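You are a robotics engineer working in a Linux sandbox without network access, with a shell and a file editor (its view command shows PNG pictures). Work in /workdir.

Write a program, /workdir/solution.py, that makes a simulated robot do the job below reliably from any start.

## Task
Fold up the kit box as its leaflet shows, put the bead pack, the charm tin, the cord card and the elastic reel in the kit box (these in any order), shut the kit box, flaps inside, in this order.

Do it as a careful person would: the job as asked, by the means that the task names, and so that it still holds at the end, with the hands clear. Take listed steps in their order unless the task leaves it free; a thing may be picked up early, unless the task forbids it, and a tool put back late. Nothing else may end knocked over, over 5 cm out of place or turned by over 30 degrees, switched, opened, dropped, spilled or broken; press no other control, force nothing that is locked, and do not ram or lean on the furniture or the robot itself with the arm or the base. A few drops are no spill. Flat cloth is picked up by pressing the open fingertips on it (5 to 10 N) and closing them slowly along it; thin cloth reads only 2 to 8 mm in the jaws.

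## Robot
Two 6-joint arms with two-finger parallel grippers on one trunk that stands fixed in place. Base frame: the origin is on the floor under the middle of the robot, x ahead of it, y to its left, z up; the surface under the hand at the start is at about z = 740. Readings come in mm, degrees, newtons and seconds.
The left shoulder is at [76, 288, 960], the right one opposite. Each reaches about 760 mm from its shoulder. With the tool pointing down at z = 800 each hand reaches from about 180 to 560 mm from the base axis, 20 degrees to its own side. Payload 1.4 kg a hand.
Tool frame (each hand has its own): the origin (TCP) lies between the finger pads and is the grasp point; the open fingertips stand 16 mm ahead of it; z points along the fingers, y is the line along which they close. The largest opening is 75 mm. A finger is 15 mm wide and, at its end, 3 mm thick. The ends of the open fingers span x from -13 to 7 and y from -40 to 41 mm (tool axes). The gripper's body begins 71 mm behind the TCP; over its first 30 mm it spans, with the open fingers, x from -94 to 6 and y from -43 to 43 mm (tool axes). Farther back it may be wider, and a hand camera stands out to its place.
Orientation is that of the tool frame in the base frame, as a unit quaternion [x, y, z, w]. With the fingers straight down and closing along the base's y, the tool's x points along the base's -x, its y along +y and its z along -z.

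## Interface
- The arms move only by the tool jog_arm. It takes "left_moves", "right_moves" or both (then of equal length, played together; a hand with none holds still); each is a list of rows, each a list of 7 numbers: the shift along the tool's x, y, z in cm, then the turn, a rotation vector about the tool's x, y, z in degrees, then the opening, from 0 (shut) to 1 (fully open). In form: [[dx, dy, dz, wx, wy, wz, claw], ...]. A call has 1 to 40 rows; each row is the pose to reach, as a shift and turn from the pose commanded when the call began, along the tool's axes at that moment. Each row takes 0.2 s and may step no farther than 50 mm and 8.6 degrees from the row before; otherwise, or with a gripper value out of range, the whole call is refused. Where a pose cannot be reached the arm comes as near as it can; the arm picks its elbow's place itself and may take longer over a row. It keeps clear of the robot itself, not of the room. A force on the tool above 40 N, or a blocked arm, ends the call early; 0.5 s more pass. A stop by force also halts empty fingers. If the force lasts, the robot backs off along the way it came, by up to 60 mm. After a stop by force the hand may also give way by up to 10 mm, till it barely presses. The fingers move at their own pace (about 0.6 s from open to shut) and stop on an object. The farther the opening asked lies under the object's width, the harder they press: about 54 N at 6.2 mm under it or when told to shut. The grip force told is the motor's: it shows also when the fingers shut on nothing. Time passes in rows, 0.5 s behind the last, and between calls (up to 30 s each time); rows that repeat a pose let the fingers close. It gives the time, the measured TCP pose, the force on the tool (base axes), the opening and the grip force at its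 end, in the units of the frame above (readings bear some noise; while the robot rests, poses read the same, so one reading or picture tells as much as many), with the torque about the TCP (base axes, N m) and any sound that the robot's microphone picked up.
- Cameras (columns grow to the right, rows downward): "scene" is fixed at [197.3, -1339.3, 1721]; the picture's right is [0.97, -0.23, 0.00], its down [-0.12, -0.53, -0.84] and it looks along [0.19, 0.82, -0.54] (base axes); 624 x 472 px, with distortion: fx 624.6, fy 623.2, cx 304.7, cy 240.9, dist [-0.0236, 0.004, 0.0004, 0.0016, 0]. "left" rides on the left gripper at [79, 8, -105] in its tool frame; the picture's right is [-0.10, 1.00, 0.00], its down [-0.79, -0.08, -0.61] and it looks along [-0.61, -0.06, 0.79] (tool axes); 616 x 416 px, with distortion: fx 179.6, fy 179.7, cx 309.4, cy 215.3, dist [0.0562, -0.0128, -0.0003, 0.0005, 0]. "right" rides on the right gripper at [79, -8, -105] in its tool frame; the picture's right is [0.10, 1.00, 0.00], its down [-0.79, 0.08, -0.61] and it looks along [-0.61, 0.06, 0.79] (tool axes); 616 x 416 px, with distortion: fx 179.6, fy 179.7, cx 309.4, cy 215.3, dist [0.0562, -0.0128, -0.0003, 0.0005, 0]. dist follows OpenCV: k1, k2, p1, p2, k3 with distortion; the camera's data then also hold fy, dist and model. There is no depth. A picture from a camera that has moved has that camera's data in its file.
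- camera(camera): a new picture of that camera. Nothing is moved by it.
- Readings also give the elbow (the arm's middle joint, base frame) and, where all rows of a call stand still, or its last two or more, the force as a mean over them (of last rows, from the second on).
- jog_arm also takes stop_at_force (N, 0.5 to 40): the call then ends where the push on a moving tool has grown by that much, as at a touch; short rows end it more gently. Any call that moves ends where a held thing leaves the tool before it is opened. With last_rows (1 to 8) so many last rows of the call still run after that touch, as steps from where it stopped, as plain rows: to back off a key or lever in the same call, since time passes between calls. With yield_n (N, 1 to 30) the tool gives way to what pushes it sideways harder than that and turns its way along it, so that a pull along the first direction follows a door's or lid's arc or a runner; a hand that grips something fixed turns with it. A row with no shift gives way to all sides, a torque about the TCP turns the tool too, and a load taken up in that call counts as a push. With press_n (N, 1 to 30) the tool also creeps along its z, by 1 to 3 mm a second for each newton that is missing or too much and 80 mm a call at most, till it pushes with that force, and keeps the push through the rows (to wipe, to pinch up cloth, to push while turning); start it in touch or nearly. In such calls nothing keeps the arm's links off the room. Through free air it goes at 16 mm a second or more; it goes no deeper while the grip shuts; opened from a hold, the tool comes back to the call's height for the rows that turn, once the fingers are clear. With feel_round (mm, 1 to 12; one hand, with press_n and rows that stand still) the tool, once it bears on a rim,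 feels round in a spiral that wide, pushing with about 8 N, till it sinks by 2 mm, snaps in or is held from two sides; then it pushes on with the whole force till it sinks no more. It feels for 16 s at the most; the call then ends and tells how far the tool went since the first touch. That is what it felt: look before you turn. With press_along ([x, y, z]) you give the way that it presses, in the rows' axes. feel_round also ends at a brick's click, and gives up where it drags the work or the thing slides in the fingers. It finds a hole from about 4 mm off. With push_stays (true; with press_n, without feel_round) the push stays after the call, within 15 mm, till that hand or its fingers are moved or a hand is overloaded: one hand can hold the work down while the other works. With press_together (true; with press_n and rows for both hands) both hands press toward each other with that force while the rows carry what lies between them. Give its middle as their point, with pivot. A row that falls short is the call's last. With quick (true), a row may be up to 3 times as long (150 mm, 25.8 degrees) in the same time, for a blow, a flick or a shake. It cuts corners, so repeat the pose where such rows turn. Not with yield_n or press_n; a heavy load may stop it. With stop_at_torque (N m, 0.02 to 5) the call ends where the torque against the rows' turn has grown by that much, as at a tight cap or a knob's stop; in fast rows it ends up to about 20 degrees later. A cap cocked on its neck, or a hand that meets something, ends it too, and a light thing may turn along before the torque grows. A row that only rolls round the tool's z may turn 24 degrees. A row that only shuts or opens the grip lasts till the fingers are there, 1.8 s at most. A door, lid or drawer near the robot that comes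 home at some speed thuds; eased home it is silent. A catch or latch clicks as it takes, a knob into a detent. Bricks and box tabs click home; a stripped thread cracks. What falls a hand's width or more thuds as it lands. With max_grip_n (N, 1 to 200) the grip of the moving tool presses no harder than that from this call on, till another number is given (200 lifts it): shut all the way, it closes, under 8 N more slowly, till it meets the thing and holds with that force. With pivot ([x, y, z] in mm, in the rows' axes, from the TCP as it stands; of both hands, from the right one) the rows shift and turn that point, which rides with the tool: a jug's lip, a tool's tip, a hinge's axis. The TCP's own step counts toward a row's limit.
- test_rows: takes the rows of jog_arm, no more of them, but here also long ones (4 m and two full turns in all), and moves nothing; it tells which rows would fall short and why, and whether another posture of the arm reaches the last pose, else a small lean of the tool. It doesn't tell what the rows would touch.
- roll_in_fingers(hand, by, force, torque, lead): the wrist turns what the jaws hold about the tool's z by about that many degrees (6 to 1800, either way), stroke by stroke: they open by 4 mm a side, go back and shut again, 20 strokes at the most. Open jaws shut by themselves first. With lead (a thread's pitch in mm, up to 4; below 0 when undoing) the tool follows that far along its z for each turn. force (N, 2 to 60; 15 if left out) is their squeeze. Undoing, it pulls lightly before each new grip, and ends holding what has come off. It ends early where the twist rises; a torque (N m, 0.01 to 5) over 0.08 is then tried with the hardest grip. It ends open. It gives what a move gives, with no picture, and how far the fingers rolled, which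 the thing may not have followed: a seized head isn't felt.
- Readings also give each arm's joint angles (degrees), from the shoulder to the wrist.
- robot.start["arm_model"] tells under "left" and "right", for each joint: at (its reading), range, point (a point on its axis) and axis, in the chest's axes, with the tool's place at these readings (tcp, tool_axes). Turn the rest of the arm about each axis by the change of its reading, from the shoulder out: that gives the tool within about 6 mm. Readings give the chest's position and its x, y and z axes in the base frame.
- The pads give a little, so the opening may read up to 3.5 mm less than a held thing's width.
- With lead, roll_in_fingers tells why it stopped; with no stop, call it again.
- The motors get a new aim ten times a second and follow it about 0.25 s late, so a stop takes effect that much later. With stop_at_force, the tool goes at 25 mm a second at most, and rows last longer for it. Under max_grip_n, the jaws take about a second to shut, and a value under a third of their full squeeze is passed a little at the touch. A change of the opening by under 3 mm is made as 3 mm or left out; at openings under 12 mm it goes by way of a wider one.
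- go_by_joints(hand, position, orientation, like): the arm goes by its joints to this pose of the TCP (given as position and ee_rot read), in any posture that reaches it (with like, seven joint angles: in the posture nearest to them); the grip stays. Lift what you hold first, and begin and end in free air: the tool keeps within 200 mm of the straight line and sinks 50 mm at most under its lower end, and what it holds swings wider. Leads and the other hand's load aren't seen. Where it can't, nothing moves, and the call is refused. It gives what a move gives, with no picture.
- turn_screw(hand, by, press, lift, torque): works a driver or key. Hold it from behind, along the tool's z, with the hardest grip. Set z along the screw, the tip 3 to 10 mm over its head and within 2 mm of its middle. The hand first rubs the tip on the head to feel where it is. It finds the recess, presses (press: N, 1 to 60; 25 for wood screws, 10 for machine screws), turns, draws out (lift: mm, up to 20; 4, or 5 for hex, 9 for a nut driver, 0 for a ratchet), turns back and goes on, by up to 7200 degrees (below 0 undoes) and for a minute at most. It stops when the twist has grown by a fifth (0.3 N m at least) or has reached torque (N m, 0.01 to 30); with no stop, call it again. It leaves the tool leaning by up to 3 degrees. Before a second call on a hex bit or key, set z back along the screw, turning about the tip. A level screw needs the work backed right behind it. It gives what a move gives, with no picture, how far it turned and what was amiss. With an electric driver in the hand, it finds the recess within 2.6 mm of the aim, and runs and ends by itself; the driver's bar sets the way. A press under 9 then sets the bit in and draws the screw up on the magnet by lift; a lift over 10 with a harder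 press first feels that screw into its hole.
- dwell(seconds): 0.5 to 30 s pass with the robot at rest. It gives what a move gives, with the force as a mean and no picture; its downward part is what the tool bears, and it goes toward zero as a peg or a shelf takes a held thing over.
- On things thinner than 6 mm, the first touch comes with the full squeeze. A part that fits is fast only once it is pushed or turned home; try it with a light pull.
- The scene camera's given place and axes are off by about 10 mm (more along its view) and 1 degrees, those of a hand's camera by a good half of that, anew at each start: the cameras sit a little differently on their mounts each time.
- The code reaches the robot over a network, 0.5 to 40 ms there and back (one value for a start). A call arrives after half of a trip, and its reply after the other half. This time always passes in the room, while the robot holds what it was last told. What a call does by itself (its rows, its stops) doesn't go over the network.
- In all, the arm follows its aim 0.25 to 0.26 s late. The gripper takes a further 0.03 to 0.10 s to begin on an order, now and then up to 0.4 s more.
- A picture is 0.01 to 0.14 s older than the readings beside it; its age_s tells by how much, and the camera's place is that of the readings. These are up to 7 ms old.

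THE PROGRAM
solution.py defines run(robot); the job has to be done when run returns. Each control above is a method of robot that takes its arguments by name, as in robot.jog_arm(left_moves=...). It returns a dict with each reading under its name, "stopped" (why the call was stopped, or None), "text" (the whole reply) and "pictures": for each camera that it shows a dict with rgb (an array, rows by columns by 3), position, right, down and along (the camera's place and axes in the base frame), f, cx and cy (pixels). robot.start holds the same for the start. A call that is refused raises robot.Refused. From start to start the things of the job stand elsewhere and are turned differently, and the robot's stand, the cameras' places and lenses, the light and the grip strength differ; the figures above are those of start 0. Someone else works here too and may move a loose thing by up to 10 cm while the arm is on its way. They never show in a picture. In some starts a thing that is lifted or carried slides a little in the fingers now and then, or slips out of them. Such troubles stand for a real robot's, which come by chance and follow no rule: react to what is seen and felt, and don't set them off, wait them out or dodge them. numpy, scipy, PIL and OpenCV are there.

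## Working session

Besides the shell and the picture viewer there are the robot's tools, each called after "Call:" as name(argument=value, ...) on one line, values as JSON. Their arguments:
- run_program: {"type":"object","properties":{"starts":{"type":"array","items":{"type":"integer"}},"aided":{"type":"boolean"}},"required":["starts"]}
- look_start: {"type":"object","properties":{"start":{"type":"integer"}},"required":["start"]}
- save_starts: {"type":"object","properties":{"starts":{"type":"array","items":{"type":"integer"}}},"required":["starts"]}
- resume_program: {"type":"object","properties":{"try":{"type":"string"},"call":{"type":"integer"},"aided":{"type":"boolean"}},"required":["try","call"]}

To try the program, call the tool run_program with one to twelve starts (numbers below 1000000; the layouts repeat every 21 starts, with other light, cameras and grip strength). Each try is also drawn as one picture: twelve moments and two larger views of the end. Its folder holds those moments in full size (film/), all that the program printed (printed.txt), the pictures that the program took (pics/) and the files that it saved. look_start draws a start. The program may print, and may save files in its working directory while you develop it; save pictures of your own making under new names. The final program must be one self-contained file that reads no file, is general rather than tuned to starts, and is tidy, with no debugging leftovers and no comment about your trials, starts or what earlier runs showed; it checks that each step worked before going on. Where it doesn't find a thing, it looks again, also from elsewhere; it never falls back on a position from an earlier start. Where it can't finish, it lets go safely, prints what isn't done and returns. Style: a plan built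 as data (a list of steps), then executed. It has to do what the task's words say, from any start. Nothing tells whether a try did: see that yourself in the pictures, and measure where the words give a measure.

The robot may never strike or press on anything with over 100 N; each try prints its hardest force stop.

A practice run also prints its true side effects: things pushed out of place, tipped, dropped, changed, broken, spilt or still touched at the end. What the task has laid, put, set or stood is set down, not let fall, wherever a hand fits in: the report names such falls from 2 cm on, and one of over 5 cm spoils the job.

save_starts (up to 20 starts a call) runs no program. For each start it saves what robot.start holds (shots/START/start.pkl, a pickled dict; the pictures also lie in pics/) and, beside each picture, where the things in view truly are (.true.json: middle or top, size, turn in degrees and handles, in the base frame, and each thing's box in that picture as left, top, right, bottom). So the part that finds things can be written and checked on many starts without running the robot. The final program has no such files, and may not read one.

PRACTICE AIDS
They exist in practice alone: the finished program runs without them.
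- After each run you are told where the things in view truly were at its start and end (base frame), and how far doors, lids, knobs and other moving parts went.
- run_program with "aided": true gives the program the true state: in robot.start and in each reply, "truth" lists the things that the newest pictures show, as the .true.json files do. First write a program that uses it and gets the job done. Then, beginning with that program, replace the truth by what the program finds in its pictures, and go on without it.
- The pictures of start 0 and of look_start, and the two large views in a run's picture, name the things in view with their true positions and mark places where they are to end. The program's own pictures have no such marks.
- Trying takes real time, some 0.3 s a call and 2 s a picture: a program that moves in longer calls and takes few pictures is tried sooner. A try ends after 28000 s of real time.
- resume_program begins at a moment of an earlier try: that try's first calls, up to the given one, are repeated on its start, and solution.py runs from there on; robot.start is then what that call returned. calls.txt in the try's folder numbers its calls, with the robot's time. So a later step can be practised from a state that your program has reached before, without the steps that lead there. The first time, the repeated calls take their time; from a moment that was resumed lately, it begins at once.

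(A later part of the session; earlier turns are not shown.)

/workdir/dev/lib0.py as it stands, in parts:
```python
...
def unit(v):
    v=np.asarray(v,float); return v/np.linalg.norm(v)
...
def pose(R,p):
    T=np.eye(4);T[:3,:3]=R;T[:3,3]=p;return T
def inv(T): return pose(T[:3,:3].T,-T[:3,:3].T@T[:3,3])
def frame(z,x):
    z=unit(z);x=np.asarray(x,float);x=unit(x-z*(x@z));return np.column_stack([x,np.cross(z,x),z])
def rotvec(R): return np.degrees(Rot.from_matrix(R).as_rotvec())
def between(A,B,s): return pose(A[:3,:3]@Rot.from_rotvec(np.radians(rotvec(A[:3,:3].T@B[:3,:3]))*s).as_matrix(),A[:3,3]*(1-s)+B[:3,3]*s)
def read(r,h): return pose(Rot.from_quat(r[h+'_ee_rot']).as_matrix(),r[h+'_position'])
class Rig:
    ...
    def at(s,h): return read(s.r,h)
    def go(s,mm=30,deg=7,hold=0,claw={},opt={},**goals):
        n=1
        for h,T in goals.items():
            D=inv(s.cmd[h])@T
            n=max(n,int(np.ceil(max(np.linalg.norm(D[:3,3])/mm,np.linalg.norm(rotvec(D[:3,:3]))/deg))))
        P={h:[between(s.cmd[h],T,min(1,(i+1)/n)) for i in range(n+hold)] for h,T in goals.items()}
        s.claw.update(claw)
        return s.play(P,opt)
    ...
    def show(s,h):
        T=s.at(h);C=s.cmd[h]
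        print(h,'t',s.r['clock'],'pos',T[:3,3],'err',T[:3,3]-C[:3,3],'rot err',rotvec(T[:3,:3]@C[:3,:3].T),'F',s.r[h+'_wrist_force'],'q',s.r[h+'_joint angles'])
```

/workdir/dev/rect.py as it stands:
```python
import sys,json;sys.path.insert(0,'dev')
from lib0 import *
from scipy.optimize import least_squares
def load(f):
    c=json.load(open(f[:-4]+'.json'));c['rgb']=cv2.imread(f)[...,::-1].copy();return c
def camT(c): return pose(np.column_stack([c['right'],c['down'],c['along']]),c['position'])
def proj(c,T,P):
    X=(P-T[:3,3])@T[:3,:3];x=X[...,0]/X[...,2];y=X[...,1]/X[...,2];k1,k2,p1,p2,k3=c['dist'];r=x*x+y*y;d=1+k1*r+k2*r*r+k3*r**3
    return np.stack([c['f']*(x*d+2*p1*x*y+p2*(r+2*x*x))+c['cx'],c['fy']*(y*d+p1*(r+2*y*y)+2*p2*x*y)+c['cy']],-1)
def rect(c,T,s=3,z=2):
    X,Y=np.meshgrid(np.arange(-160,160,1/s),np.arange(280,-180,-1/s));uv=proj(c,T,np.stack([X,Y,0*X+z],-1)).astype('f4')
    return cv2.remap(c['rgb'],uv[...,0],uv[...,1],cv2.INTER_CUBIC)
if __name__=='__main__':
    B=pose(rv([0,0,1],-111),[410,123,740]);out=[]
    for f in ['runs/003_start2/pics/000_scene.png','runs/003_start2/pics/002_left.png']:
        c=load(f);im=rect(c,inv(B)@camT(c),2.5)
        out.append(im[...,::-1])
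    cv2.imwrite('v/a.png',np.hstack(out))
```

View /workdir/v/a.png

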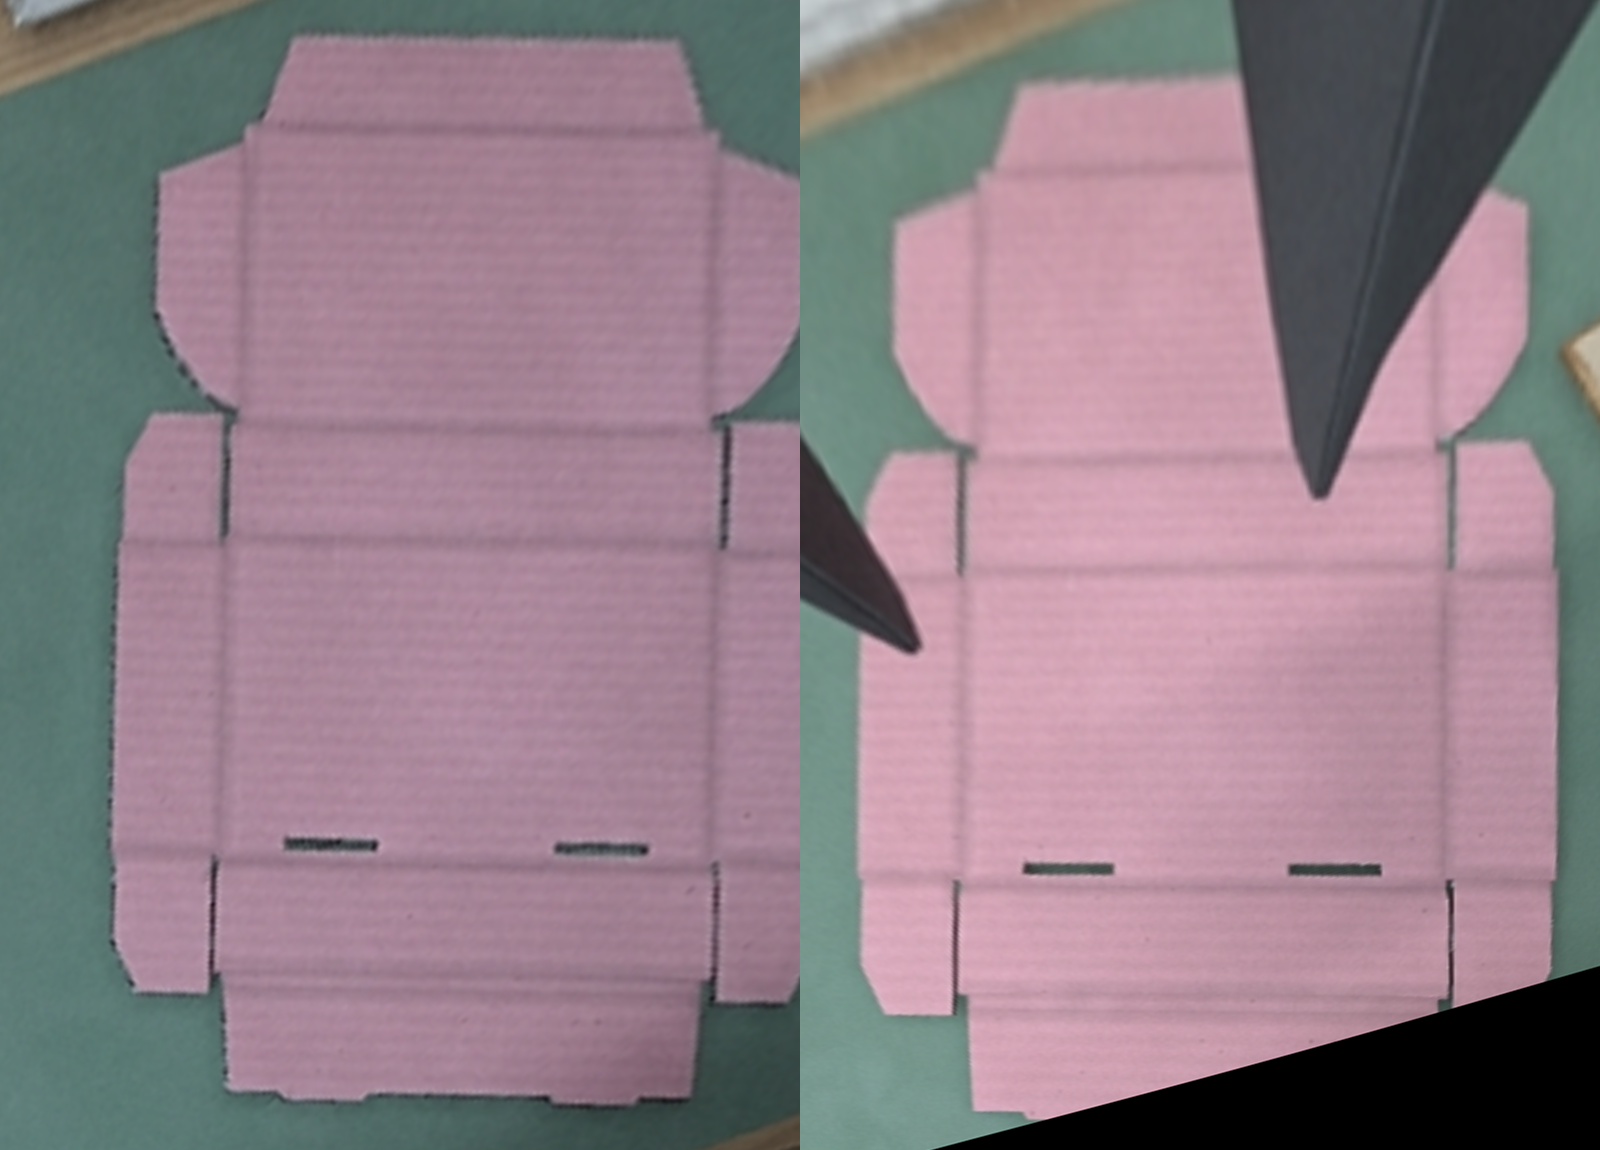

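```bash
cd /workdir; cat > dev/kin.py <<'E'
BASE={'left':np.array([60.,300.,960.]),'right':np.array([60.,-300.,960.])}
SIGN={'left':-1.,'right':1.}
L0,L1,L2,BEND,L3,TOOLX,TOOLZ=20.,264.,252.2,13.76,73.3,44.,166.6
LIM=np.array([[-148,173],[-88,118],[2,175],[-88,88],[2,178],[-118,118]],float)
def Rx(a): c,s=np.cos(np.radians(a)),np.sin(np.radians(a));return np.array([[1,0,0],[0,c,-s],[0,s,c]])
def Ry(a): c,s=np.cos(np.radians(a)),np.sin(np.radians(a));return np.array([[c,0,s],[0,1,0],[-s,0,c]])
def Rz(a): c,s=np.cos(np.radians(a)),np.sin(np.radians(a));return np.array([[c,-s,0],[s,c,0],[0,0,1]])
def chain(h,q):
    s=SIGN[h];R=Rz(s*q[0]);p2=BASE[h]+R[:,0]*L0
    p3=p2+(R@Ry(q[1]))[:,2]*L1;p4=p3+(R@Ry(q[1]+q[2]-BEND))[:,2]*L2
    R4=R@Ry(q[1]+q[2]+q[3]);w=p4+R4[:,2]*L3
    R5=R4@Rx(s*(q[4]-90));R6=R5@Rz(s*q[5])
    T=pose(R6,w+R6@[TOOLX,0,TOOLZ])
    return T,np.array([BASE[h],p2,p3,p4,w,w]),np.array([[0,0,s],R[:,1],R[:,1],R[:,1],s*R4[:,0],s*R5[:,2]])
def fk(h,q): return chain(h,q)[0]
def ik(h,T):
    s=SIGN[h];w=T[:3,3]-T[:3,:3]@[TOOLX,0,TOOLZ]-BASE[h]
    hd=np.degrees(np.arctan2(w[1],w[0]));M=Rz(-hd)@T[:3,:3];z=M[:,2]
    yaw=-np.degrees(np.arcsin(np.clip(z[1],-1,1)));pit=np.degrees(np.arctan2(z[0],z[2]))%360
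    N=(Ry(pit)@Rx(yaw)).T@M;roll=np.degrees(np.arctan2(N[1,0],N[0,0]))
    r=np.hypot(w[0],w[1])-L0-L3*np.sin(np.radians(pit));u=w[2]-L3*np.cos(np.radians(pit));d=np.hypot(r,u)
    c=(d*d-L1*L1-L2*L2)/(2*L1*L2)
    e=np.degrees(np.arccos(c)) if abs(c)<=1 else -(d-L1-L2)
    q2=np.degrees(np.arctan2(r,u)-np.arctan2(L2*np.sin(np.radians(max(e,0))),L1+L2*np.cos(np.radians(max(e,0)))))
    q3=e+BEND
    return np.array([s*hd,q2,q3,pit-q2-q3,90+s*yaw,s*roll])
def slack(h,T):
    q=ik(h,T);m=np.minimum(q-LIM[:,0],LIM[:,1]-q);m[2]=min(m[2],q[2]-BEND-12);return m.min()
def joints(r,h): return np.delete(r[h+'_joint angles'],2)
E
cat dev/lib0.py dev/kin.py > dev/lib1.py; cat > dev/t.py <<'E'
import sys;sys.path.insert(0,'dev')
import lib1;from lib1 import *
from scipy.optimize import least_squares
S=[pickle.load(open(f'shots/{i}/start.pkl','rb')) for i in range(20)]
def res(x):
    lib1.L2,lib1.BEND,lib1.L3,lib1.TOOLX,lib1.TOOLZ=x;o=[]
    for d in S:
        for h in BASE:
            m=d['arm_model'][h];q=np.delete(m['at'],2);T,P,A=chain(h,q);o+=list(T[:3,3]-[0,0,960]-m['tcp'])+list(P[3]-[0,0,960]-m['point'][4])+[(P[4]-[0,0,960]-m['point'][5])@T[:3,2]]
    return o
r=least_squares(res,[252.2,13.76,73.3,44,166.6]);print(r.x.tolist(),np.abs(r.fun).max())
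for d in S[:2]:
    for h in BASE:
        q=joints(d,h);T=fk(h,q);print(T[:3,3]-d[h+'_position'],rotvec(T[:3,:3]@read(d,h)[:3,:3].T),ik(h,read(d,h))-q)
for h,p,qq,q in [('right',[359.5,-98.4,787.4],[0.001,1.0,0.004,-0.022],[29.7,40.8,95.1,46.0,88.3,29.8]),('left',[515.7,124.6,905.3],None,[22.4,36.0,75.1,44.3,99.2,20.4]),('left',[420.8,129.1,896.5],None,[19.3,28.3,88.2,63.7,90.4,98.8])]:
    T=fk(h,q);print(T[:3,3]-p,T[:3,2],T[:3,0],ik(h,T))
E
python3 dev/t.py
```

```text
[252.2335020833024, 13.761269005878528, 73.99618027037643, 43.998045453995964, 166.30990433692867] 0.09021324297572164
[-0.2  0.2 -0.1] [ 0.   0.1 -0.1] [ 0.  -0.  -0.  -0.   0.   0.1]
[ 0.1 -0.1  0.2] [ 0. -0. -0.] [0. 0. 0. 0. 0. 0.]
[-0.2 -0.2 -0.1] [-0.   0.1 -0.1] [-0.  -0.   0.  -0.   0.1  0.1]
[-0.   0.   0.1] [ 0.  0. -0.] [-0. -0.  0. -0.  0. -0.]
[-0.1  0.   0.1] [-0.  0. -1.] [-1.  0.  0.] [29.7 40.8 95.1 46.  88.3 29.8]
[-0.1  0.   0.1] [ 0.4 -0.  -0.9] [-0.9 -0.  -0.4] [22.4 36.  75.1 44.3 99.2 20.4]
[-0.  -0.3 -0.3] [-0.  0. -1.] [-0.2 -1.  -0. ] [19.3 28.3 88.2 63.7 90.4 98.8]
```

```bash
cd /workdir; sed -i 's/252.2,13.76,73.3,44.,166.6/252.2,13.76,74.,44.,166.3/' dev/kin.py; cat dev/lib0.py dev/kin.py > dev/lib1.py; cat > dev/e2.py <<'E'
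def run(robot):
    g=Rig(robot);rng=np.random.default_rng(1);log=[]
    park={'left':pose(frame([0,0,-1],[-1,0,0]),[300,330,950]),'right':pose(frame([0,0,-1],[-1,0,0]),[300,-300,950])}
    for h in('left','right'):
        g.go(**park)
        n=0
        while n<14:
            z=unit([rng.uniform(-.3,.6),rng.uniform(-.5,.5)-SIGN[h]*-0.2,-1]);a=rng.uniform(-90,90)
            T=pose(frame(z,Rz(a)@[-1,0,0]),[rng.uniform(400,560),rng.uniform(-20,150),rng.uniform(800,860)])
            if min(slack(h,between(g.cmd[h],T,s)) for s in np.linspace(0,1,12))<5: continue
            n+=1
            g.go(**{h:T},claw={h:[0,1,.5][n%3]});g.show(h);a=g.at(h)
            r=robot.dwell(seconds=1);g.r=r;print('   creep',g.at(h)[:3,3]-a[:3,3],r[h+'_wrist_force'])
            p=robot.camera(camera=h)['pictures'][h]
            log.append(dict(h=h,r={k:v for k,v in r.items() if k not in('truth','text')},pic=p,cmd=g.cmd[h]))
        # small steps
        for d in [1,1,1,1,1,1,1,1,-1,-1,-1,-1,-1,-1,-1,-1,-1,-1]:
            T=g.cmd[h].copy();T[:3,3]+=np.array([1,1,1])*d;g.go(**{h:T});print('  step',d,g.at(h)[:3,3]-T[:3,3],g.at(h)[:3,3],g.r[h+'_wrist_force'])
    g.go(**park)
    g.go(left=pose(frame([1,0,-0.45],[0,0,-1]),[600,100,900]),claw={'left':1});g.show('left');robot.camera(camera='left')
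    pickle.dump(log,open('cal.pkl','wb'))
E
cat dev/lib1.py dev/e2.py > solution.py
```

```text
(no output)
```

Call:
run_program(starts=[19])

```text
start 19: the program ran to its end; ended at 144 s after 125 calls; force stops 0; side effects: none; picture: runs/004_start19/film.png
truly, at the start (base frame, mm): kit box middle [462.0, 67.0, 741.0], turned -93.0 degrees; bead pack middle [333.0, -183.0, 754.0], turned -81.0 degrees; kit box inside top [464.0, 67.0, 743.0], turned -93.0 degrees; charm tin middle [402.0, -173.0, 754.0], turned -81.0 degrees; cord card middle [476.0, -162.0, 754.0], turned -81.0 degrees; elastic reel middle [550.0, -151.0, 754.0], turned -81.0 degrees; beige goods board middle [442.0, -167.0, 743.0], turned -81.0 degrees; kit box inner wall middle [327.0, 74.0, 741.0], turned to 0.0 degrees (shut 90.0, open 0.0); kit box wall top middle [351.0, 73.0, 741.0], turned to -0.0 degrees (shut 90.0, open 0.0); kit box front wall middle [376.0, 72.0, 741.0], turned to -0.0 degrees (shut 90.0, open 0.0); kit box right front ear middle [367.0, -46.0, 741.0], turned to -0.0 degrees (shut 90.0, open 0.0); kit box left front ear middle [381.0, 190.0, 741.0], turned to -0.0 degrees (shut 90.0, open 0.0); kit box right side middle [455.0, -51.0, 741.0], turned to 0.0 degrees (shut 90.0, open 0.0); kit box left side middle [469.0, 185.0, 741.0], turned to 0.0 degrees (shut 90.0, open 0.0); kit box right back ear middle [540.0, -56.0, 741.0], turned to 0.0 degrees (shut 90.0, open 0.0); kit box back wall middle [548.0, 62.0, 741.0], turned to -0.0 degrees (shut 90.0, open 0.0)
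truly, at the end (base frame, mm): kit box middle [462.0, 67.0, 741.0], turned -93.0 degrees; bead pack middle [333.0, -183.0, 754.0], turned -81.0 degrees; kit box inside top [464.0, 67.0, 743.0], turned -93.0 degrees; charm tin middle [402.0, -173.0, 754.0], turned -81.0 degrees; cord card middle [476.0, -162.0, 754.0], turned -81.0 degrees; elastic reel middle [550.0, -151.0, 754.0], turned -81.0 degrees; kit box lid middle [628.0, 57.0, 741.0], turned to -0.0 degrees (shut 90.0, open 0.0); kit box back wall middle [548.0, 62.0, 741.0], turned to -0.0 degrees (shut 90.0, open 0.0); kit box left lid wing middle [637.0, 165.0, 741.0], turned to 0.0 degrees (shut 90.0, open 0.0); kit box left back ear middle [554.0, 179.0, 741.0], turned to 0.0 degrees (shut 90.0, open 0.0); kit box lid flap middle [704.0, 53.0, 741.0], turned to 0.0 degrees (shut 90.0, open 0.0); kit box left side middle [469.0, 185.0, 741.0], turned to 0.0 degrees (shut 90.0, open 0.0); kit box right lid wing middle [624.0, -51.0, 741.0], turned to 0.0 degrees (shut 90.0, open 0.0); kit box right back ear middle [540.0, -56.0, 741.0], turned to 0.0 degrees (shut 90.0, open 0.0); box leaflet middle [843.0, 71.0, 873.0], turned -87.0 degrees; kit box right side middle [455.0, -51.0, 741.0], turned to 0.0 degrees (shut 90.0, open 0.0)
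truly, parts that move: kit box inner wall turns from 90 (shut) to 0 (open) degrees: 0 at the start, 0 to 0 on the way, 0 at the end; kit box wall top turns from 90 (shut) to 0 (open) degrees: -0 at the start, -0 to -0 on the way, -0 at the end; kit box front wall turns from 90 (shut) to 0 (open) degrees: -0 at the start, -0 to -0 on the way, -0 at the end; kit box right front ear turns from 90 (shut) to 0 (open) degrees: -0 at the start, -0 to -0 on the way, -0 at the end; kit box left front ear turns from 90 (shut) to 0 (open) degrees: -0 at the start, -0 to -0 on the way, -0 at the end; kit box right side turns from 90 (shut) to 0 (open) degrees: 0 at the start, 0 to 0 on the way, 0 at the end; kit box left side turns from 90 (shut) to 0 (open) degrees: 0 at the start, 0 to 0 on the way, 0 at the end; kit box right back ear turns from 90 (shut) to 0 (open) degrees: 0 at the start, 0 to 0 on the way, 0 at the end
9, 30.6]
   creep [-1.4  1.   0. ] [0.1, -0.6, -0.4]
right t 104.1 pos [464.  -16.9 798.6] err [ 2.3 -0.3 -6.3] rot err [-0.5 -0.3  0.6] F [3.9, 2.2, -0.4] q [24.6, 48.1, 0.0, 84.5, 34.2, 73.4, 85.7]
   creep [ 0.2 -0.5  0.1] [5.1, 2.7, -1.8]
right t 107.0 pos [416.5  56.2 799.8] err [-1.6 -3.  -5.7] rot err [-0.6  1.1  0.4] F [3.2, 3.5, -1.5] q [41.9, 37.3, 0.0, 107.9, 4.5, 95.2, 107.7]
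   creep [-0.9  1.1  0. ] [3.5, 3.2, -1.8]
right t 109.7 pos [401.5  -9.9 850.4] err [-2.3 -1.  -7.5] rot err [-0.5  0.7 -0.2] F [1.7, 2.1, -2.9] q [31.5, 25.8, 0.0, 110.7, 19.4, 81.1, 92.0]
   creep [ 0.6 -0.7  0.1] [1.0, 1.3, -1.7]
right t 112.7 pos [519.5  -9.1 813.8] err [-1.3 -0.2  3.8] rot err [-0.2 -0.6 -0.3] F [-8.8, -2.7, 0.1] q [21.9, 53.0, 0.0, 75.1, 24.6, 66.6, 54.1]
   creep [ 0.2 -0.4  0. ] [-8.1, -1.6, -0.1]
right t 117.8 pos [408.7  45.9 827.5] err [-0.2  0.4 -6.1] rot err [-0.3  1.4 -0.4] F [2.9, 4.4, 0.1] q [51.8, 43.0, 0.0, 83.9, 28.9, 106.9, -16.4]
   creep [-0.8 -0.1 -1.1] [3.3, 4.3, -1.3]
right t 123.0 pos [445.4 140.6 862.3] err [-0.4 -0.4  4.6] rot err [-0.2 -0.6  0.4] F [-5.4, -6.7, 0.0] q [47.8, 56.2, 0.0, 51.6, 49.3, 101.3, 88.1]
   creep [ 0.4 -0.3  0.1] [-2.9, -1.7, 0.4]
  step 1 [-0.7 -1.4  4.7] [446.1 140.6 863.4] [-5.7, -7.2, -1.1]
  step 1 [ 0.1 -0.5  5.2] [447.9 142.5 864.9] [-6.6, -7.2, -2.7]
  step 1 [-0.   0.1  5.8] [448.8 144.1 866.5] [-9.0, -10.2, -1.5]
  step 1 [0.3 0.4 5.6] [450.1 145.4 867.3] [-7.1, -7.2, -1.4]
  step 1 [0.5 0.2 5.2] [451.3 146.2 867.9] [-7.5, -7.7, -0.6]
  step 1 [ 0.9 -0.   5.2] [452.7 147.  868.9] [-7.3, -7.6, -1.4]
  step 1 [0.6 0.4 5. ] [453.4 148.4 869.7] [-8.0, -9.5, -1.7]
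  step 1 [-0.1 -0.2  4.7] [453.7 148.8 870.4] [-10.9, -12.2, -1.0]
  step -1 [0.9 0.3 4.2] [453.7 148.3 868.9] [7.5, 7.8, 1.4]
  step -1 [-0.4 -0.8 -2.2] [451.4 146.2 861.5] [9.3, 9.9, 1.2]
  step -1 [-0.6 -1.5 -7.4] [450.2 144.5 855.3] [5.8, 7.4, -0.1]
  step -1 [-1.2 -2.2 -8.2] [448.6 142.8 853.5] [7.2, 8.7, 0.5]
  step -1 [-0.8 -0.7 -8.5] [448.  143.3 852.2] [9.8, 11.3, 0.1]
  step -1 [-0.8 -1.6 -8. ] [447.  141.4 851.7] [6.2, 8.2, 1.3]
  step -1 [-0.9 -1.4 -9. ] [445.9 140.6 849.7] [9.3, 11.3, 0.6]
  step -1 [-0.6 -1.4 -8. ] [445.2 139.6 849.7] [9.2, 9.8, -0.2]
  step -1 [-1.5 -1.7 -8.6] [443.3 138.3 848.1] [0.4, -0.1, -0.2]
  step -1 [-0.4 -1.7 -8.6] [443.4 137.3 847.1] [5.7, 7.6, -0.4]
left t 144.4 pos [596.9 102.6 899.2] err [-3.1  2.6 -0.8] rot err [ 0.   0.9 -0. ] F [-6.8, 4.7, -0.1] q [26.0, 34.8, 0.0, 100.8, -18.0, 113.4, 11.8]
```

```bash
cd /workdir; ls runs/004_start19 ; head -50 runs/004_start19/printed.txt | cut -c1-170; f=$(ls runs/004_start19/pics/*left.png | tail -1); python3 -c "
import cv2;im=cv2.imread('$f');cv2.imwrite('v/a.png',cv2.resize(cv2.rotate(im,cv2.ROTATE_180),None,fx=2,fy=2,interpolation=cv2.INTER_CUBIC))"
```

```text
cal.pkl
calls.txt
film
film.png
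pics
printed.txt
solution.py
left t 5.1 pos [404.  109.2 834.7] err [-0.4  1.1  2.4] rot err [-0.3  0.2 -0.1] F [0.0, 0.8, 2.4] q [23.1, 19.5, 0.0, 120.0, 13.0, 85.0, 36.8]
   creep [-0.2 -0.3  0.1] [-1.4, 1.4, 0.8]
left t 8.5 pos [442.7  62.5 861.8] err [-2.2  0.   3. ] rot err [ 0.3 -0.9 -0.5] F [-11.7, 2.9, -0.9] q [18.6, 46.0, 0.0, 74.1, 57.8, 66.1, 61.2]
   creep [1.4 0.2 0.4] [-6.9, 0.6, -0.1]
left t 12.4 pos [443.4   9.2 853.3] err [-0.9  1.9 -4.9] rot err [-0.2  0.9  0.5] F [7.6, -5.8, -0.6] q [40.1, 37.5, 0.0, 84.8, 35.9, 108.9, 45.0]
   creep [-0.6 -0.4 -0.2] [4.0, -4.5, 0.7]
left t 15.8 pos [524.2  83.5 858.7] err [-0.1 -0.7  3.7] rot err [ 0.3 -0.6  0.2] F [-11.3, 2.2, -0.2] q [13.9, 51.4, 0.0, 64.9, 46.4, 63.6, 39.2]
   creep [0.7 1.4 0.1] [-8.8, 1.3, -0.6]
left t 19.1 pos [413.9  88.1 856.5] err [ 3.9 -0.9  5.3] rot err [-0.9 -0.7  0.8] F [4.6, -1.9, 0.4] q [23.4, 54.9, 0.0, 56.3, 77.5, 74.8, 14.2]
   creep [-0.4 -0.4 -0.2] [0.2, -0.5, 0.6]
left t 23.1 pos [479.2  66.8 840.7] err [-2.3 -0.1 -4.5] rot err [-0.2  0.8 -0.6] F [7.7, -2.3, -1.6] q [17.7, 38.7, 0.0, 92.6, 30.0, 71.2, 78.8]
   creep [-0.1  0.  -0.2] [5.4, -0.9, -0.7]
left t 26.0 pos [539.9 127.4 832.7] err [ 2.1 -1.6  4.4] rot err [ 0.5 -1.2  0.1] F [-12.3, 1.3, 0.4] q [6.0, 70.9, 0.0, 37.4, 74.1, 58.4, 66.5]
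   creep [-2.1  1.3 -3.3] [-11.4, 1.0, -0.6]
left t 29.3 pos [514.6 124.6 810.5] err [-0.6  2.6 -6.4] rot err [0.9 1.2 0.7] F [13.7, 0.1, -1.5] q [7.8, 65.8, 0.0, 51.2, 61.4, 56.0, 31.0]
   creep [-0.5  0.1 -0.8] [10.1, 0.2, -1.5]
left t 32.5 pos [404.3  95.5 852.8] err [ 0.4  1.  -2.3] rot err [ 0.   0.9 -0.3] F [5.3, -1.7, -0.4] q [25.3, 17.0, 0.0, 119.4, 14.6, 87.9, 45.8]
   creep [-0.5 -0.3 -0.2] [4.5, -1.0, -1.3]
left t 35.4 pos [439.4 110.4 815.4] err [ 0.1 -0.2  2.7] rot err [-0.7 -0.3 -0.1] F [-6.3, 5.0, 0.1] q [29.4, 31.9, 0.0, 102.7, 28.4, 109.5, 56.0]
   creep [ 0.1 -0.1  0.1] [-4.8, 4.3, -0.4]
left t 39.0 pos [428.1  43.1 819.8] err [ 1.8 -0.7  0.8] rot err [ 0.5 -0.4 -0.3] F [2.9, -1.2, 1.6] q [22.8, 29.8, 0.0, 120.8, -4.1, 71.4, 82.0]
   creep [-0.1  0.1  0. ] [2.4, -0.8, 1.8]
left t 43.2 pos [400.   25.6 823. ] err [-0.9  1.  -2.3] rot err [-0.4  0.5  0.5] F [1.8, -0.5, -1.3] q [31.5, 29.7, 0.0, 108.8, 12.9, 76.0, 21.6]
   creep [0. 0. 0.] [-1.0, 1.1, -0.7]
left t 47.5 pos [453.3  70.3 814.4] err [-1.4 -2.1  2.6] rot err [-0.5 -0.7 -0.7] F [-8.0, 3.6, 1.1] q [27.8, 30.1, 0.0, 110.4, 14.1, 98.0, 83.6]
   creep [0.2 0.1 0.5] [-5.0, 2.2, 0.8]
left t 52.5 pos [414.1  25.5 841.2] err [ 2.4  1.7 -4.6] rot err [0.2 0.2 0.7] F [6.2, -4.9, -1.4] q [38.9, 24.6, 0.0, 112.8, 6.1, 91.4, -6.1]
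   creep [-0.7 -0.8  0.3] [2.4, -2.1, -1.3]
  step 1 [ 1.2  0.2 -4.6] [413.9  25.  842.2] [1.8, -2.0, -1.4]
  step 1 [ 0.8 -0.3 -5.1] [414.5  25.5 842.7] [2.9, -2.7, -2.1]
  step 1 [-0.  -0.5 -4.7] [414.7  26.3 844.1] [0.6, -1.8, -2.3]
  step 1 [-0.9 -0.1 -6.2] [414.8  27.7 843.6] [0.6, -1.2, -2.8]
  step 1 [-2.  -0.  -7.2] [414.7  28.8 843.6] [0.2, -1.7, -2.2]
  step 1 [-2.1  0.6 -7.2] [415.6  30.4 844.6] [0.6, -0.4, -1.9]
  step 1 [-3.2  1.6 -8.2] [415.5  32.4 844.6] [0.0, -1.1, -2.6]
  step 1 [-3.3  1.2 -8.9] [416.4  33.  844.9] [0.6, -0.9, -3.1]
  step -1 [-2.3  2.1 -7.9] [416.4  32.9 844.9] [-0.9, -0.8, -2.2]
  step -1 [-2.1  2.1 -6.8] [415.6  31.9 845. ] [0.4, 1.0, -1.9]
  step -1 [-1.7  2.6 -5.8] [415.   31.4 845. ] [-0.1, 0.0, -2.3]
  step -1 [-1.   2.8 -4.7] [414.7  30.6 845.1] [1.7, -0.5, -2.2]
  step -1 [-0.4  3.2 -3.7] [414.3  30.  845.1] [1.6, 0.2, -0.4]
  step -1 [-1.2  2.  -2.7] [412.5  27.8 845.1] [1.1, -0.8, -0.1]
  step -1 [-0.4  1.4 -1.5] [412.3  26.2 845.3] [2.6, -1.3, 0.2]
  step -1 [-0.2  0.8 -0.5] [411.5  24.6 845.3] [0.4, 0.3, -0.6]
  step -1 [0.5 0.4 0.9] [411.2  23.2 845.7] [1.8, -0.9, 0.1]
  step -1 [ 1.6 -0.2  2.1] [411.3  21.6 845.9] [1.3, -1.0, 1.3]
right t 73.3 pos [460.   53.8 825.5] err [ 1.6 -2.4  3.4] rot err [-0.3 -0.2 -1. ] F [-8.9, -6.0, 0.4] q [36.9, 50.5, 0.0, 70.2, 32.3, 76.0, 3.8]
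   creep [-0.3  0.4 -0.4] [-6.3, -4.9, -0.4]
right t 76.2 pos [521.8  79.3 857.4] err [ 0.3 -2.2  2.3] rot err [ 0.4  0.4 -0.4] F [-10.5, -8.8, -1.4] q [40.6, 55.8, 0.0, 55.5, 32.1, 90.4, -14.4]
   creep [0.1 0.7 0.7] [-5.7, -6.3, -0.4]
```

View /workdir/v/a.png

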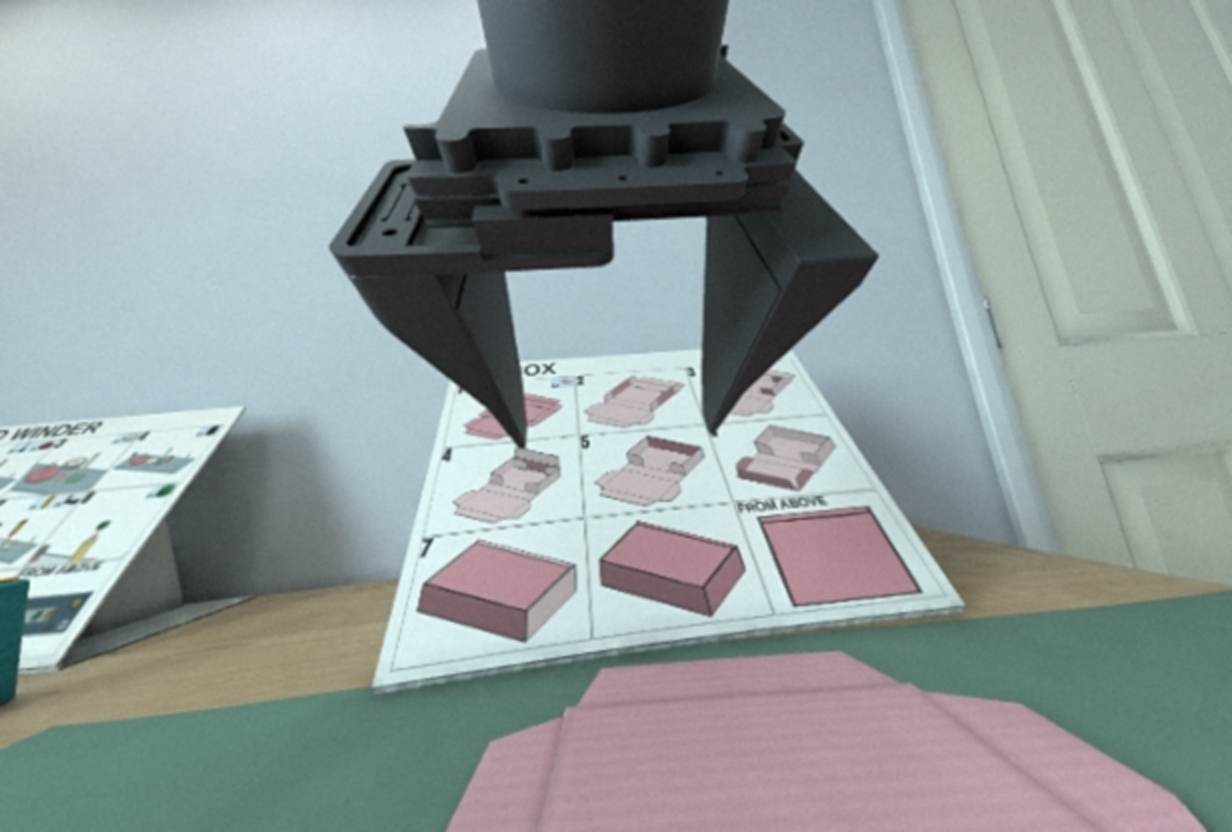

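```bash
cd /workdir; cat > dev/flat.py <<'E'
import sys,json;sys.path.insert(0,'dev')
from lib1 import *
from rect import load,camT,proj,rect
from scipy.optimize import least_squares
from scipy.ndimage import map_coordinates as mc
HALF=[[(0,260),(78,260),(88,225)],[(93,218),(125,206),(125,153),(112,130),(100,116)],[(99,110),(130,110),(138,95),(138,62)],[(139.5,60),(139.5,-60)],[(138,-62),(138,-99),(130,-116),(99,-116)],[(93,-117),(93,-155),(73,-155)],[(68,-158.5),(38,-158.5)],[(34,-155),(0,-155)]]
def samples(H,step=3):
    P=[];N=[];I=[];k=0
    for L in H:
        for a,b in zip(L,L[1:]):
            a=np.array(a,float);b=np.array(b,float);l=np.linalg.norm(b-a);d=(b-a)/l
            for t in np.arange(2.5,l-2,step):
                for s in(1,-1):
                    p=a+d*t;P.append([s*p[0],p[1],2]);N.append([-s*d[1],d[0],0]);I.append(k)
            k+=1
    return np.array(P),np.array(N),np.array(I)
def feat(rgb):
    f=cv2.GaussianBlur(rgb.astype('f4'),(0,0),0.7);return f
def find(c,T,P,N,R):
    f=c.setdefault('ff',feat(c['rgb']));uv=proj(c,T,P);tn=np.cross(N,[0,0,1]);t=proj(c,T,P+tn*.5)-uv;t/=np.linalg.norm(t,axis=1)[:,None];n=np.column_stack([t[:,1],-t[:,0]]);n*=np.sign(((proj(c,T,P+N*.5)-uv)*n).sum(1))[:,None]
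    s=np.arange(-R-3,R+3.01,.5);Q=uv[:,None]+n[:,None]*s[None,:,None]
    v=np.stack([mc(f[...,k],[Q[...,1],Q[...,0]],order=1,cval=np.nan) for k in range(3)],-1)
    rg=v[...,0]-v[...,1];ch=rg/(v.sum(-1)+20)
    g=v[:,4:-8,0]*0+ (v[:,5:-7,0]-v[:,7:-5,0])
    ok=(ch[:,:-12]>0.04)&(ch[:,12:]<-0.03)
    g=np.where(ok,np.nan_to_num(g),0);k=g.argmax(1);i=np.arange(len(k));good=(g[i,k]>8)&(k>0)&(k<g.shape[1]-1)&(((P-T[:3,3])@T[:3,2])>20)&(np.abs(((P-T[:3,3])@T[:3,:2])/((P-T[:3,3])@T[:3,2:3])).max(1)<1.9)
    k=np.clip(k,1,g.shape[1]-2);a,b,d=g[i,k-1],g[i,k],g[i,k+1];off=s[6:-6][k]+.5*np.clip(.5*(a-d)/(a-2*b+d-1e-9),-1,1)
    return uv+n*off[:,None],n,good
def fit(c,T,H=HALF,Rs=(25,15,8,4,3)):
    P,N,I=samples(H)
    for R in Rs:
        q,n,g=find(c,T,P,N,R)
        mk=lambda x:pose(Rot.from_rotvec(x[3:]/200).as_matrix()@T[:3,:3],T[:3,3]+x[:3])
        r=least_squares(lambda x:np.r_[((proj(c,mk(x),P[g])-q[g])*n[g]).sum(1),x*.01],np.zeros(6),loss='cauchy',f_scale=R/6);T=mk(r.x)
    return T,r.fun[:-6],g
if __name__=='__main__':
    L=pickle.load(open('runs/004_start19/cal.pkl','rb'));B=pose(Rz(-93),[462,67,740]);acc=0;W=0;out=[]
    for e in L:
        c=e['pic'];T0=inv(B)@camT(c);T,res,g=fit(c,T0);D=inv(T0)@T
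        print(e['h'],g.sum(),'%.2f'%np.median(abs(res)),(B@T)[:3,3]-camT(c)[:3,3],rotvec((B@T)[:3,:3]@camT(c)[:3,:3].T),ik(e['h'],read(e['r'],e['h']))-ik(e['h'],e['cmd']))
        e['T']=B@T;c.pop('ff')
        im=rect(c,T,3).astype('f4');X,Y=np.meshgrid(np.arange(-160,160,1/3),np.arange(280,-180,-1/3));Xc=(np.stack([X,Y,0*X],-1)-T[:3,3])@T[:3,:3]
        w=((im.max(-1)>75)&(np.abs(Xc[...,:2]/Xc[...,2:]).max(-1)<1.8)&(Xc[...,2]>0)).astype('u1');w=cv2.morphologyEx(w,cv2.MORPH_CLOSE,np.ones((17,17)));w=cv2.erode(w,np.ones((9,9)))/np.maximum(Xc[...,2],20)**6
        acc=acc+im*w[...,None];W=W+w
    pickle.dump(L,open('dev/cal19.pkl','wb'))
    im=(acc/(W[...,None]+1e-30)).astype('u1')[...,::-1].copy()
    for Lq in HALF:
        for s in(1,-1): cv2.polylines(im,[np.array([[(s*x+160)*3*16,(280-y)*3*16] for x,y in Lq],int)],False,(255,0,0),1,16,4)
    cv2.imwrite('v/a.png',im)
E
python3 dev/flat.py
```

```text
left 285 0.27 [-1.1  1.9  3.5] [1.7 1.9 1.9] [-0.3 -0.4 -0.1  0.6 -0.5 -0.2]
left 270 0.31 [5.7 2.6 5.1] [1.5 2.4 1.4] [ 0.1 -0.9  0.6 -0.3  0.4 -0.3]
left 266 0.24 [4.3 2.5 1.2] [2.1 1.2 2. ] [-0.3  0.4  0.3 -0.  -0.7  0.2]
left 213 0.16 [ 3.3 -1.1  4.9] [2. 3. 2.] [ 0.  -0.9  0.6 -0.4  0.5  0.2]
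left 219 0.22 [7.  2.3 9. ] [2.5 1.8 1.3] [-0.3 -0.4 -0.6  0.  -0.6  0.4]
left 276 0.28 [4.  0.3 1.5] [1.5 2.5 1.8] [-0.1  0.8 -0.2  0.3 -0.6 -0.5]
left 251 0.27 [11.2 -4.5  4. ] [2.1 3.4 1.1] [ 0.2 -0.5  0.4 -0.2  0.5  0.3]
left 163 0.45 [ 24.1 -56.9  36.2] [14.2  3.9  1.6] [-0.2  0.9 -0.2  0.2  0.7  0.8]
left 275 0.27 [-1.5  1.5  1.9] [1.7 1.9 1.9] [-0.3  0.8 -0.8  0.9 -0.6 -0.5]
left 252 0.30 [1.2 0.9 3.2] [1.4 1.3 2. ] [-0.2 -0.7  0.5 -0.4 -0.6 -0.2]
left 250 0.31 [3.1 1.5 1.2] [1.1 2.5 1.9] [ 0.1  0.  -0.5  0.5  0.4 -0.5]
left 237 0.18 [-1.3  4.1  2.9] [2.5 1.8 2.2] [-0.3  0.1  0.5 -0.5 -0.5  0.4]
left 263 0.31 [-0.5 -1.6 -0.3] [1.7 1.4 1.3] [ 0.2 -0.7  0.7 -0.7 -0.4 -0.4]
left 282 0.33 [-0.5  8.2  4.2] [2.6 1.7 1.7] [-0.1  0.8 -0.3 -0.2  0.3  0.4]
right 253 0.40 [4.9 1.7 0.4] [-3.9  4.5 -1.1] [-0.1 -0.4 -0.1  0.4  0.6  0.5]
right 211 0.18 [ 2.6 -0.9 -8.2] [-3.   4.3 -1. ] [-0.3 -0.3 -0.1  0.4 -0.5  0.4]
right 191 0.18 [ 20.3  -2.4 -16.4] [-3.6  3.4 -1.2] [ 0.3  0.9 -0.2  0.1  0.6 -0.2]
right 156 0.21 [14.5  6.4 -8.5] [-3.7  4.4 -2. ] [ 0.2 -0.8  0.8 -0.3  0.5  0.3]
right 207 0.32 [ 17.9  -6.7 -15.8] [-2.1  2.6 -0.3] [-0.2  1.3 -1.6  1.6 -0.3 -0.1]
right 241 0.31 [11.7  5.3 -3.2] [-3.9  3.9 -1.6] [-0.2  0.1  0.9 -0.7  0.3  0.6]
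right 175 0.20 [ 20.4   0.  -12.9] [-2.4  3.7 -0.8] [ 0.  -1.3  1.4 -0.9 -0.4 -0.4]
right 219 0.27 [ 8.9  0.1 -5.3] [-3.8  3.4 -1.2] [-0.2  0.4  0.3  0.5  0.5  0.2]
right 213 0.27 [ 23.9   5.9 -10.6] [-3.7  4.9 -1.6] [-0.1  1.1 -0.8 -0.2  0.4 -0.7]
right 249 0.39 [ 22.7  -5.7 -14.6] [-3.1  3.1 -2.1] [-0.2  0.6 -0.2  0.7 -0.8 -0.5]
right 270 0.27 [ 20.1   1.  -12.9] [-3.5  3.6 -1.3] [ 0.   0.8  0.3 -0.2  0.3  0.2]
right 193 0.19 [18.  10.5 -2.2] [-2.7  5.2 -1.7] [ 0.1 -1.2  1.3 -0.6  0.7  0.3]
right 311 0.30 [ 3.9 -4.  -5.7] [-4.1  2.7 -1.4] [-0.2  1.4 -1.2  1.  -0.7  0.5]
right 247 0.21 [ 15.1  -3.5 -12.9] [-3.7  2.1 -1.2] [ 0.1 -0.7  0.4 -0.   0.4 -0.5]
```

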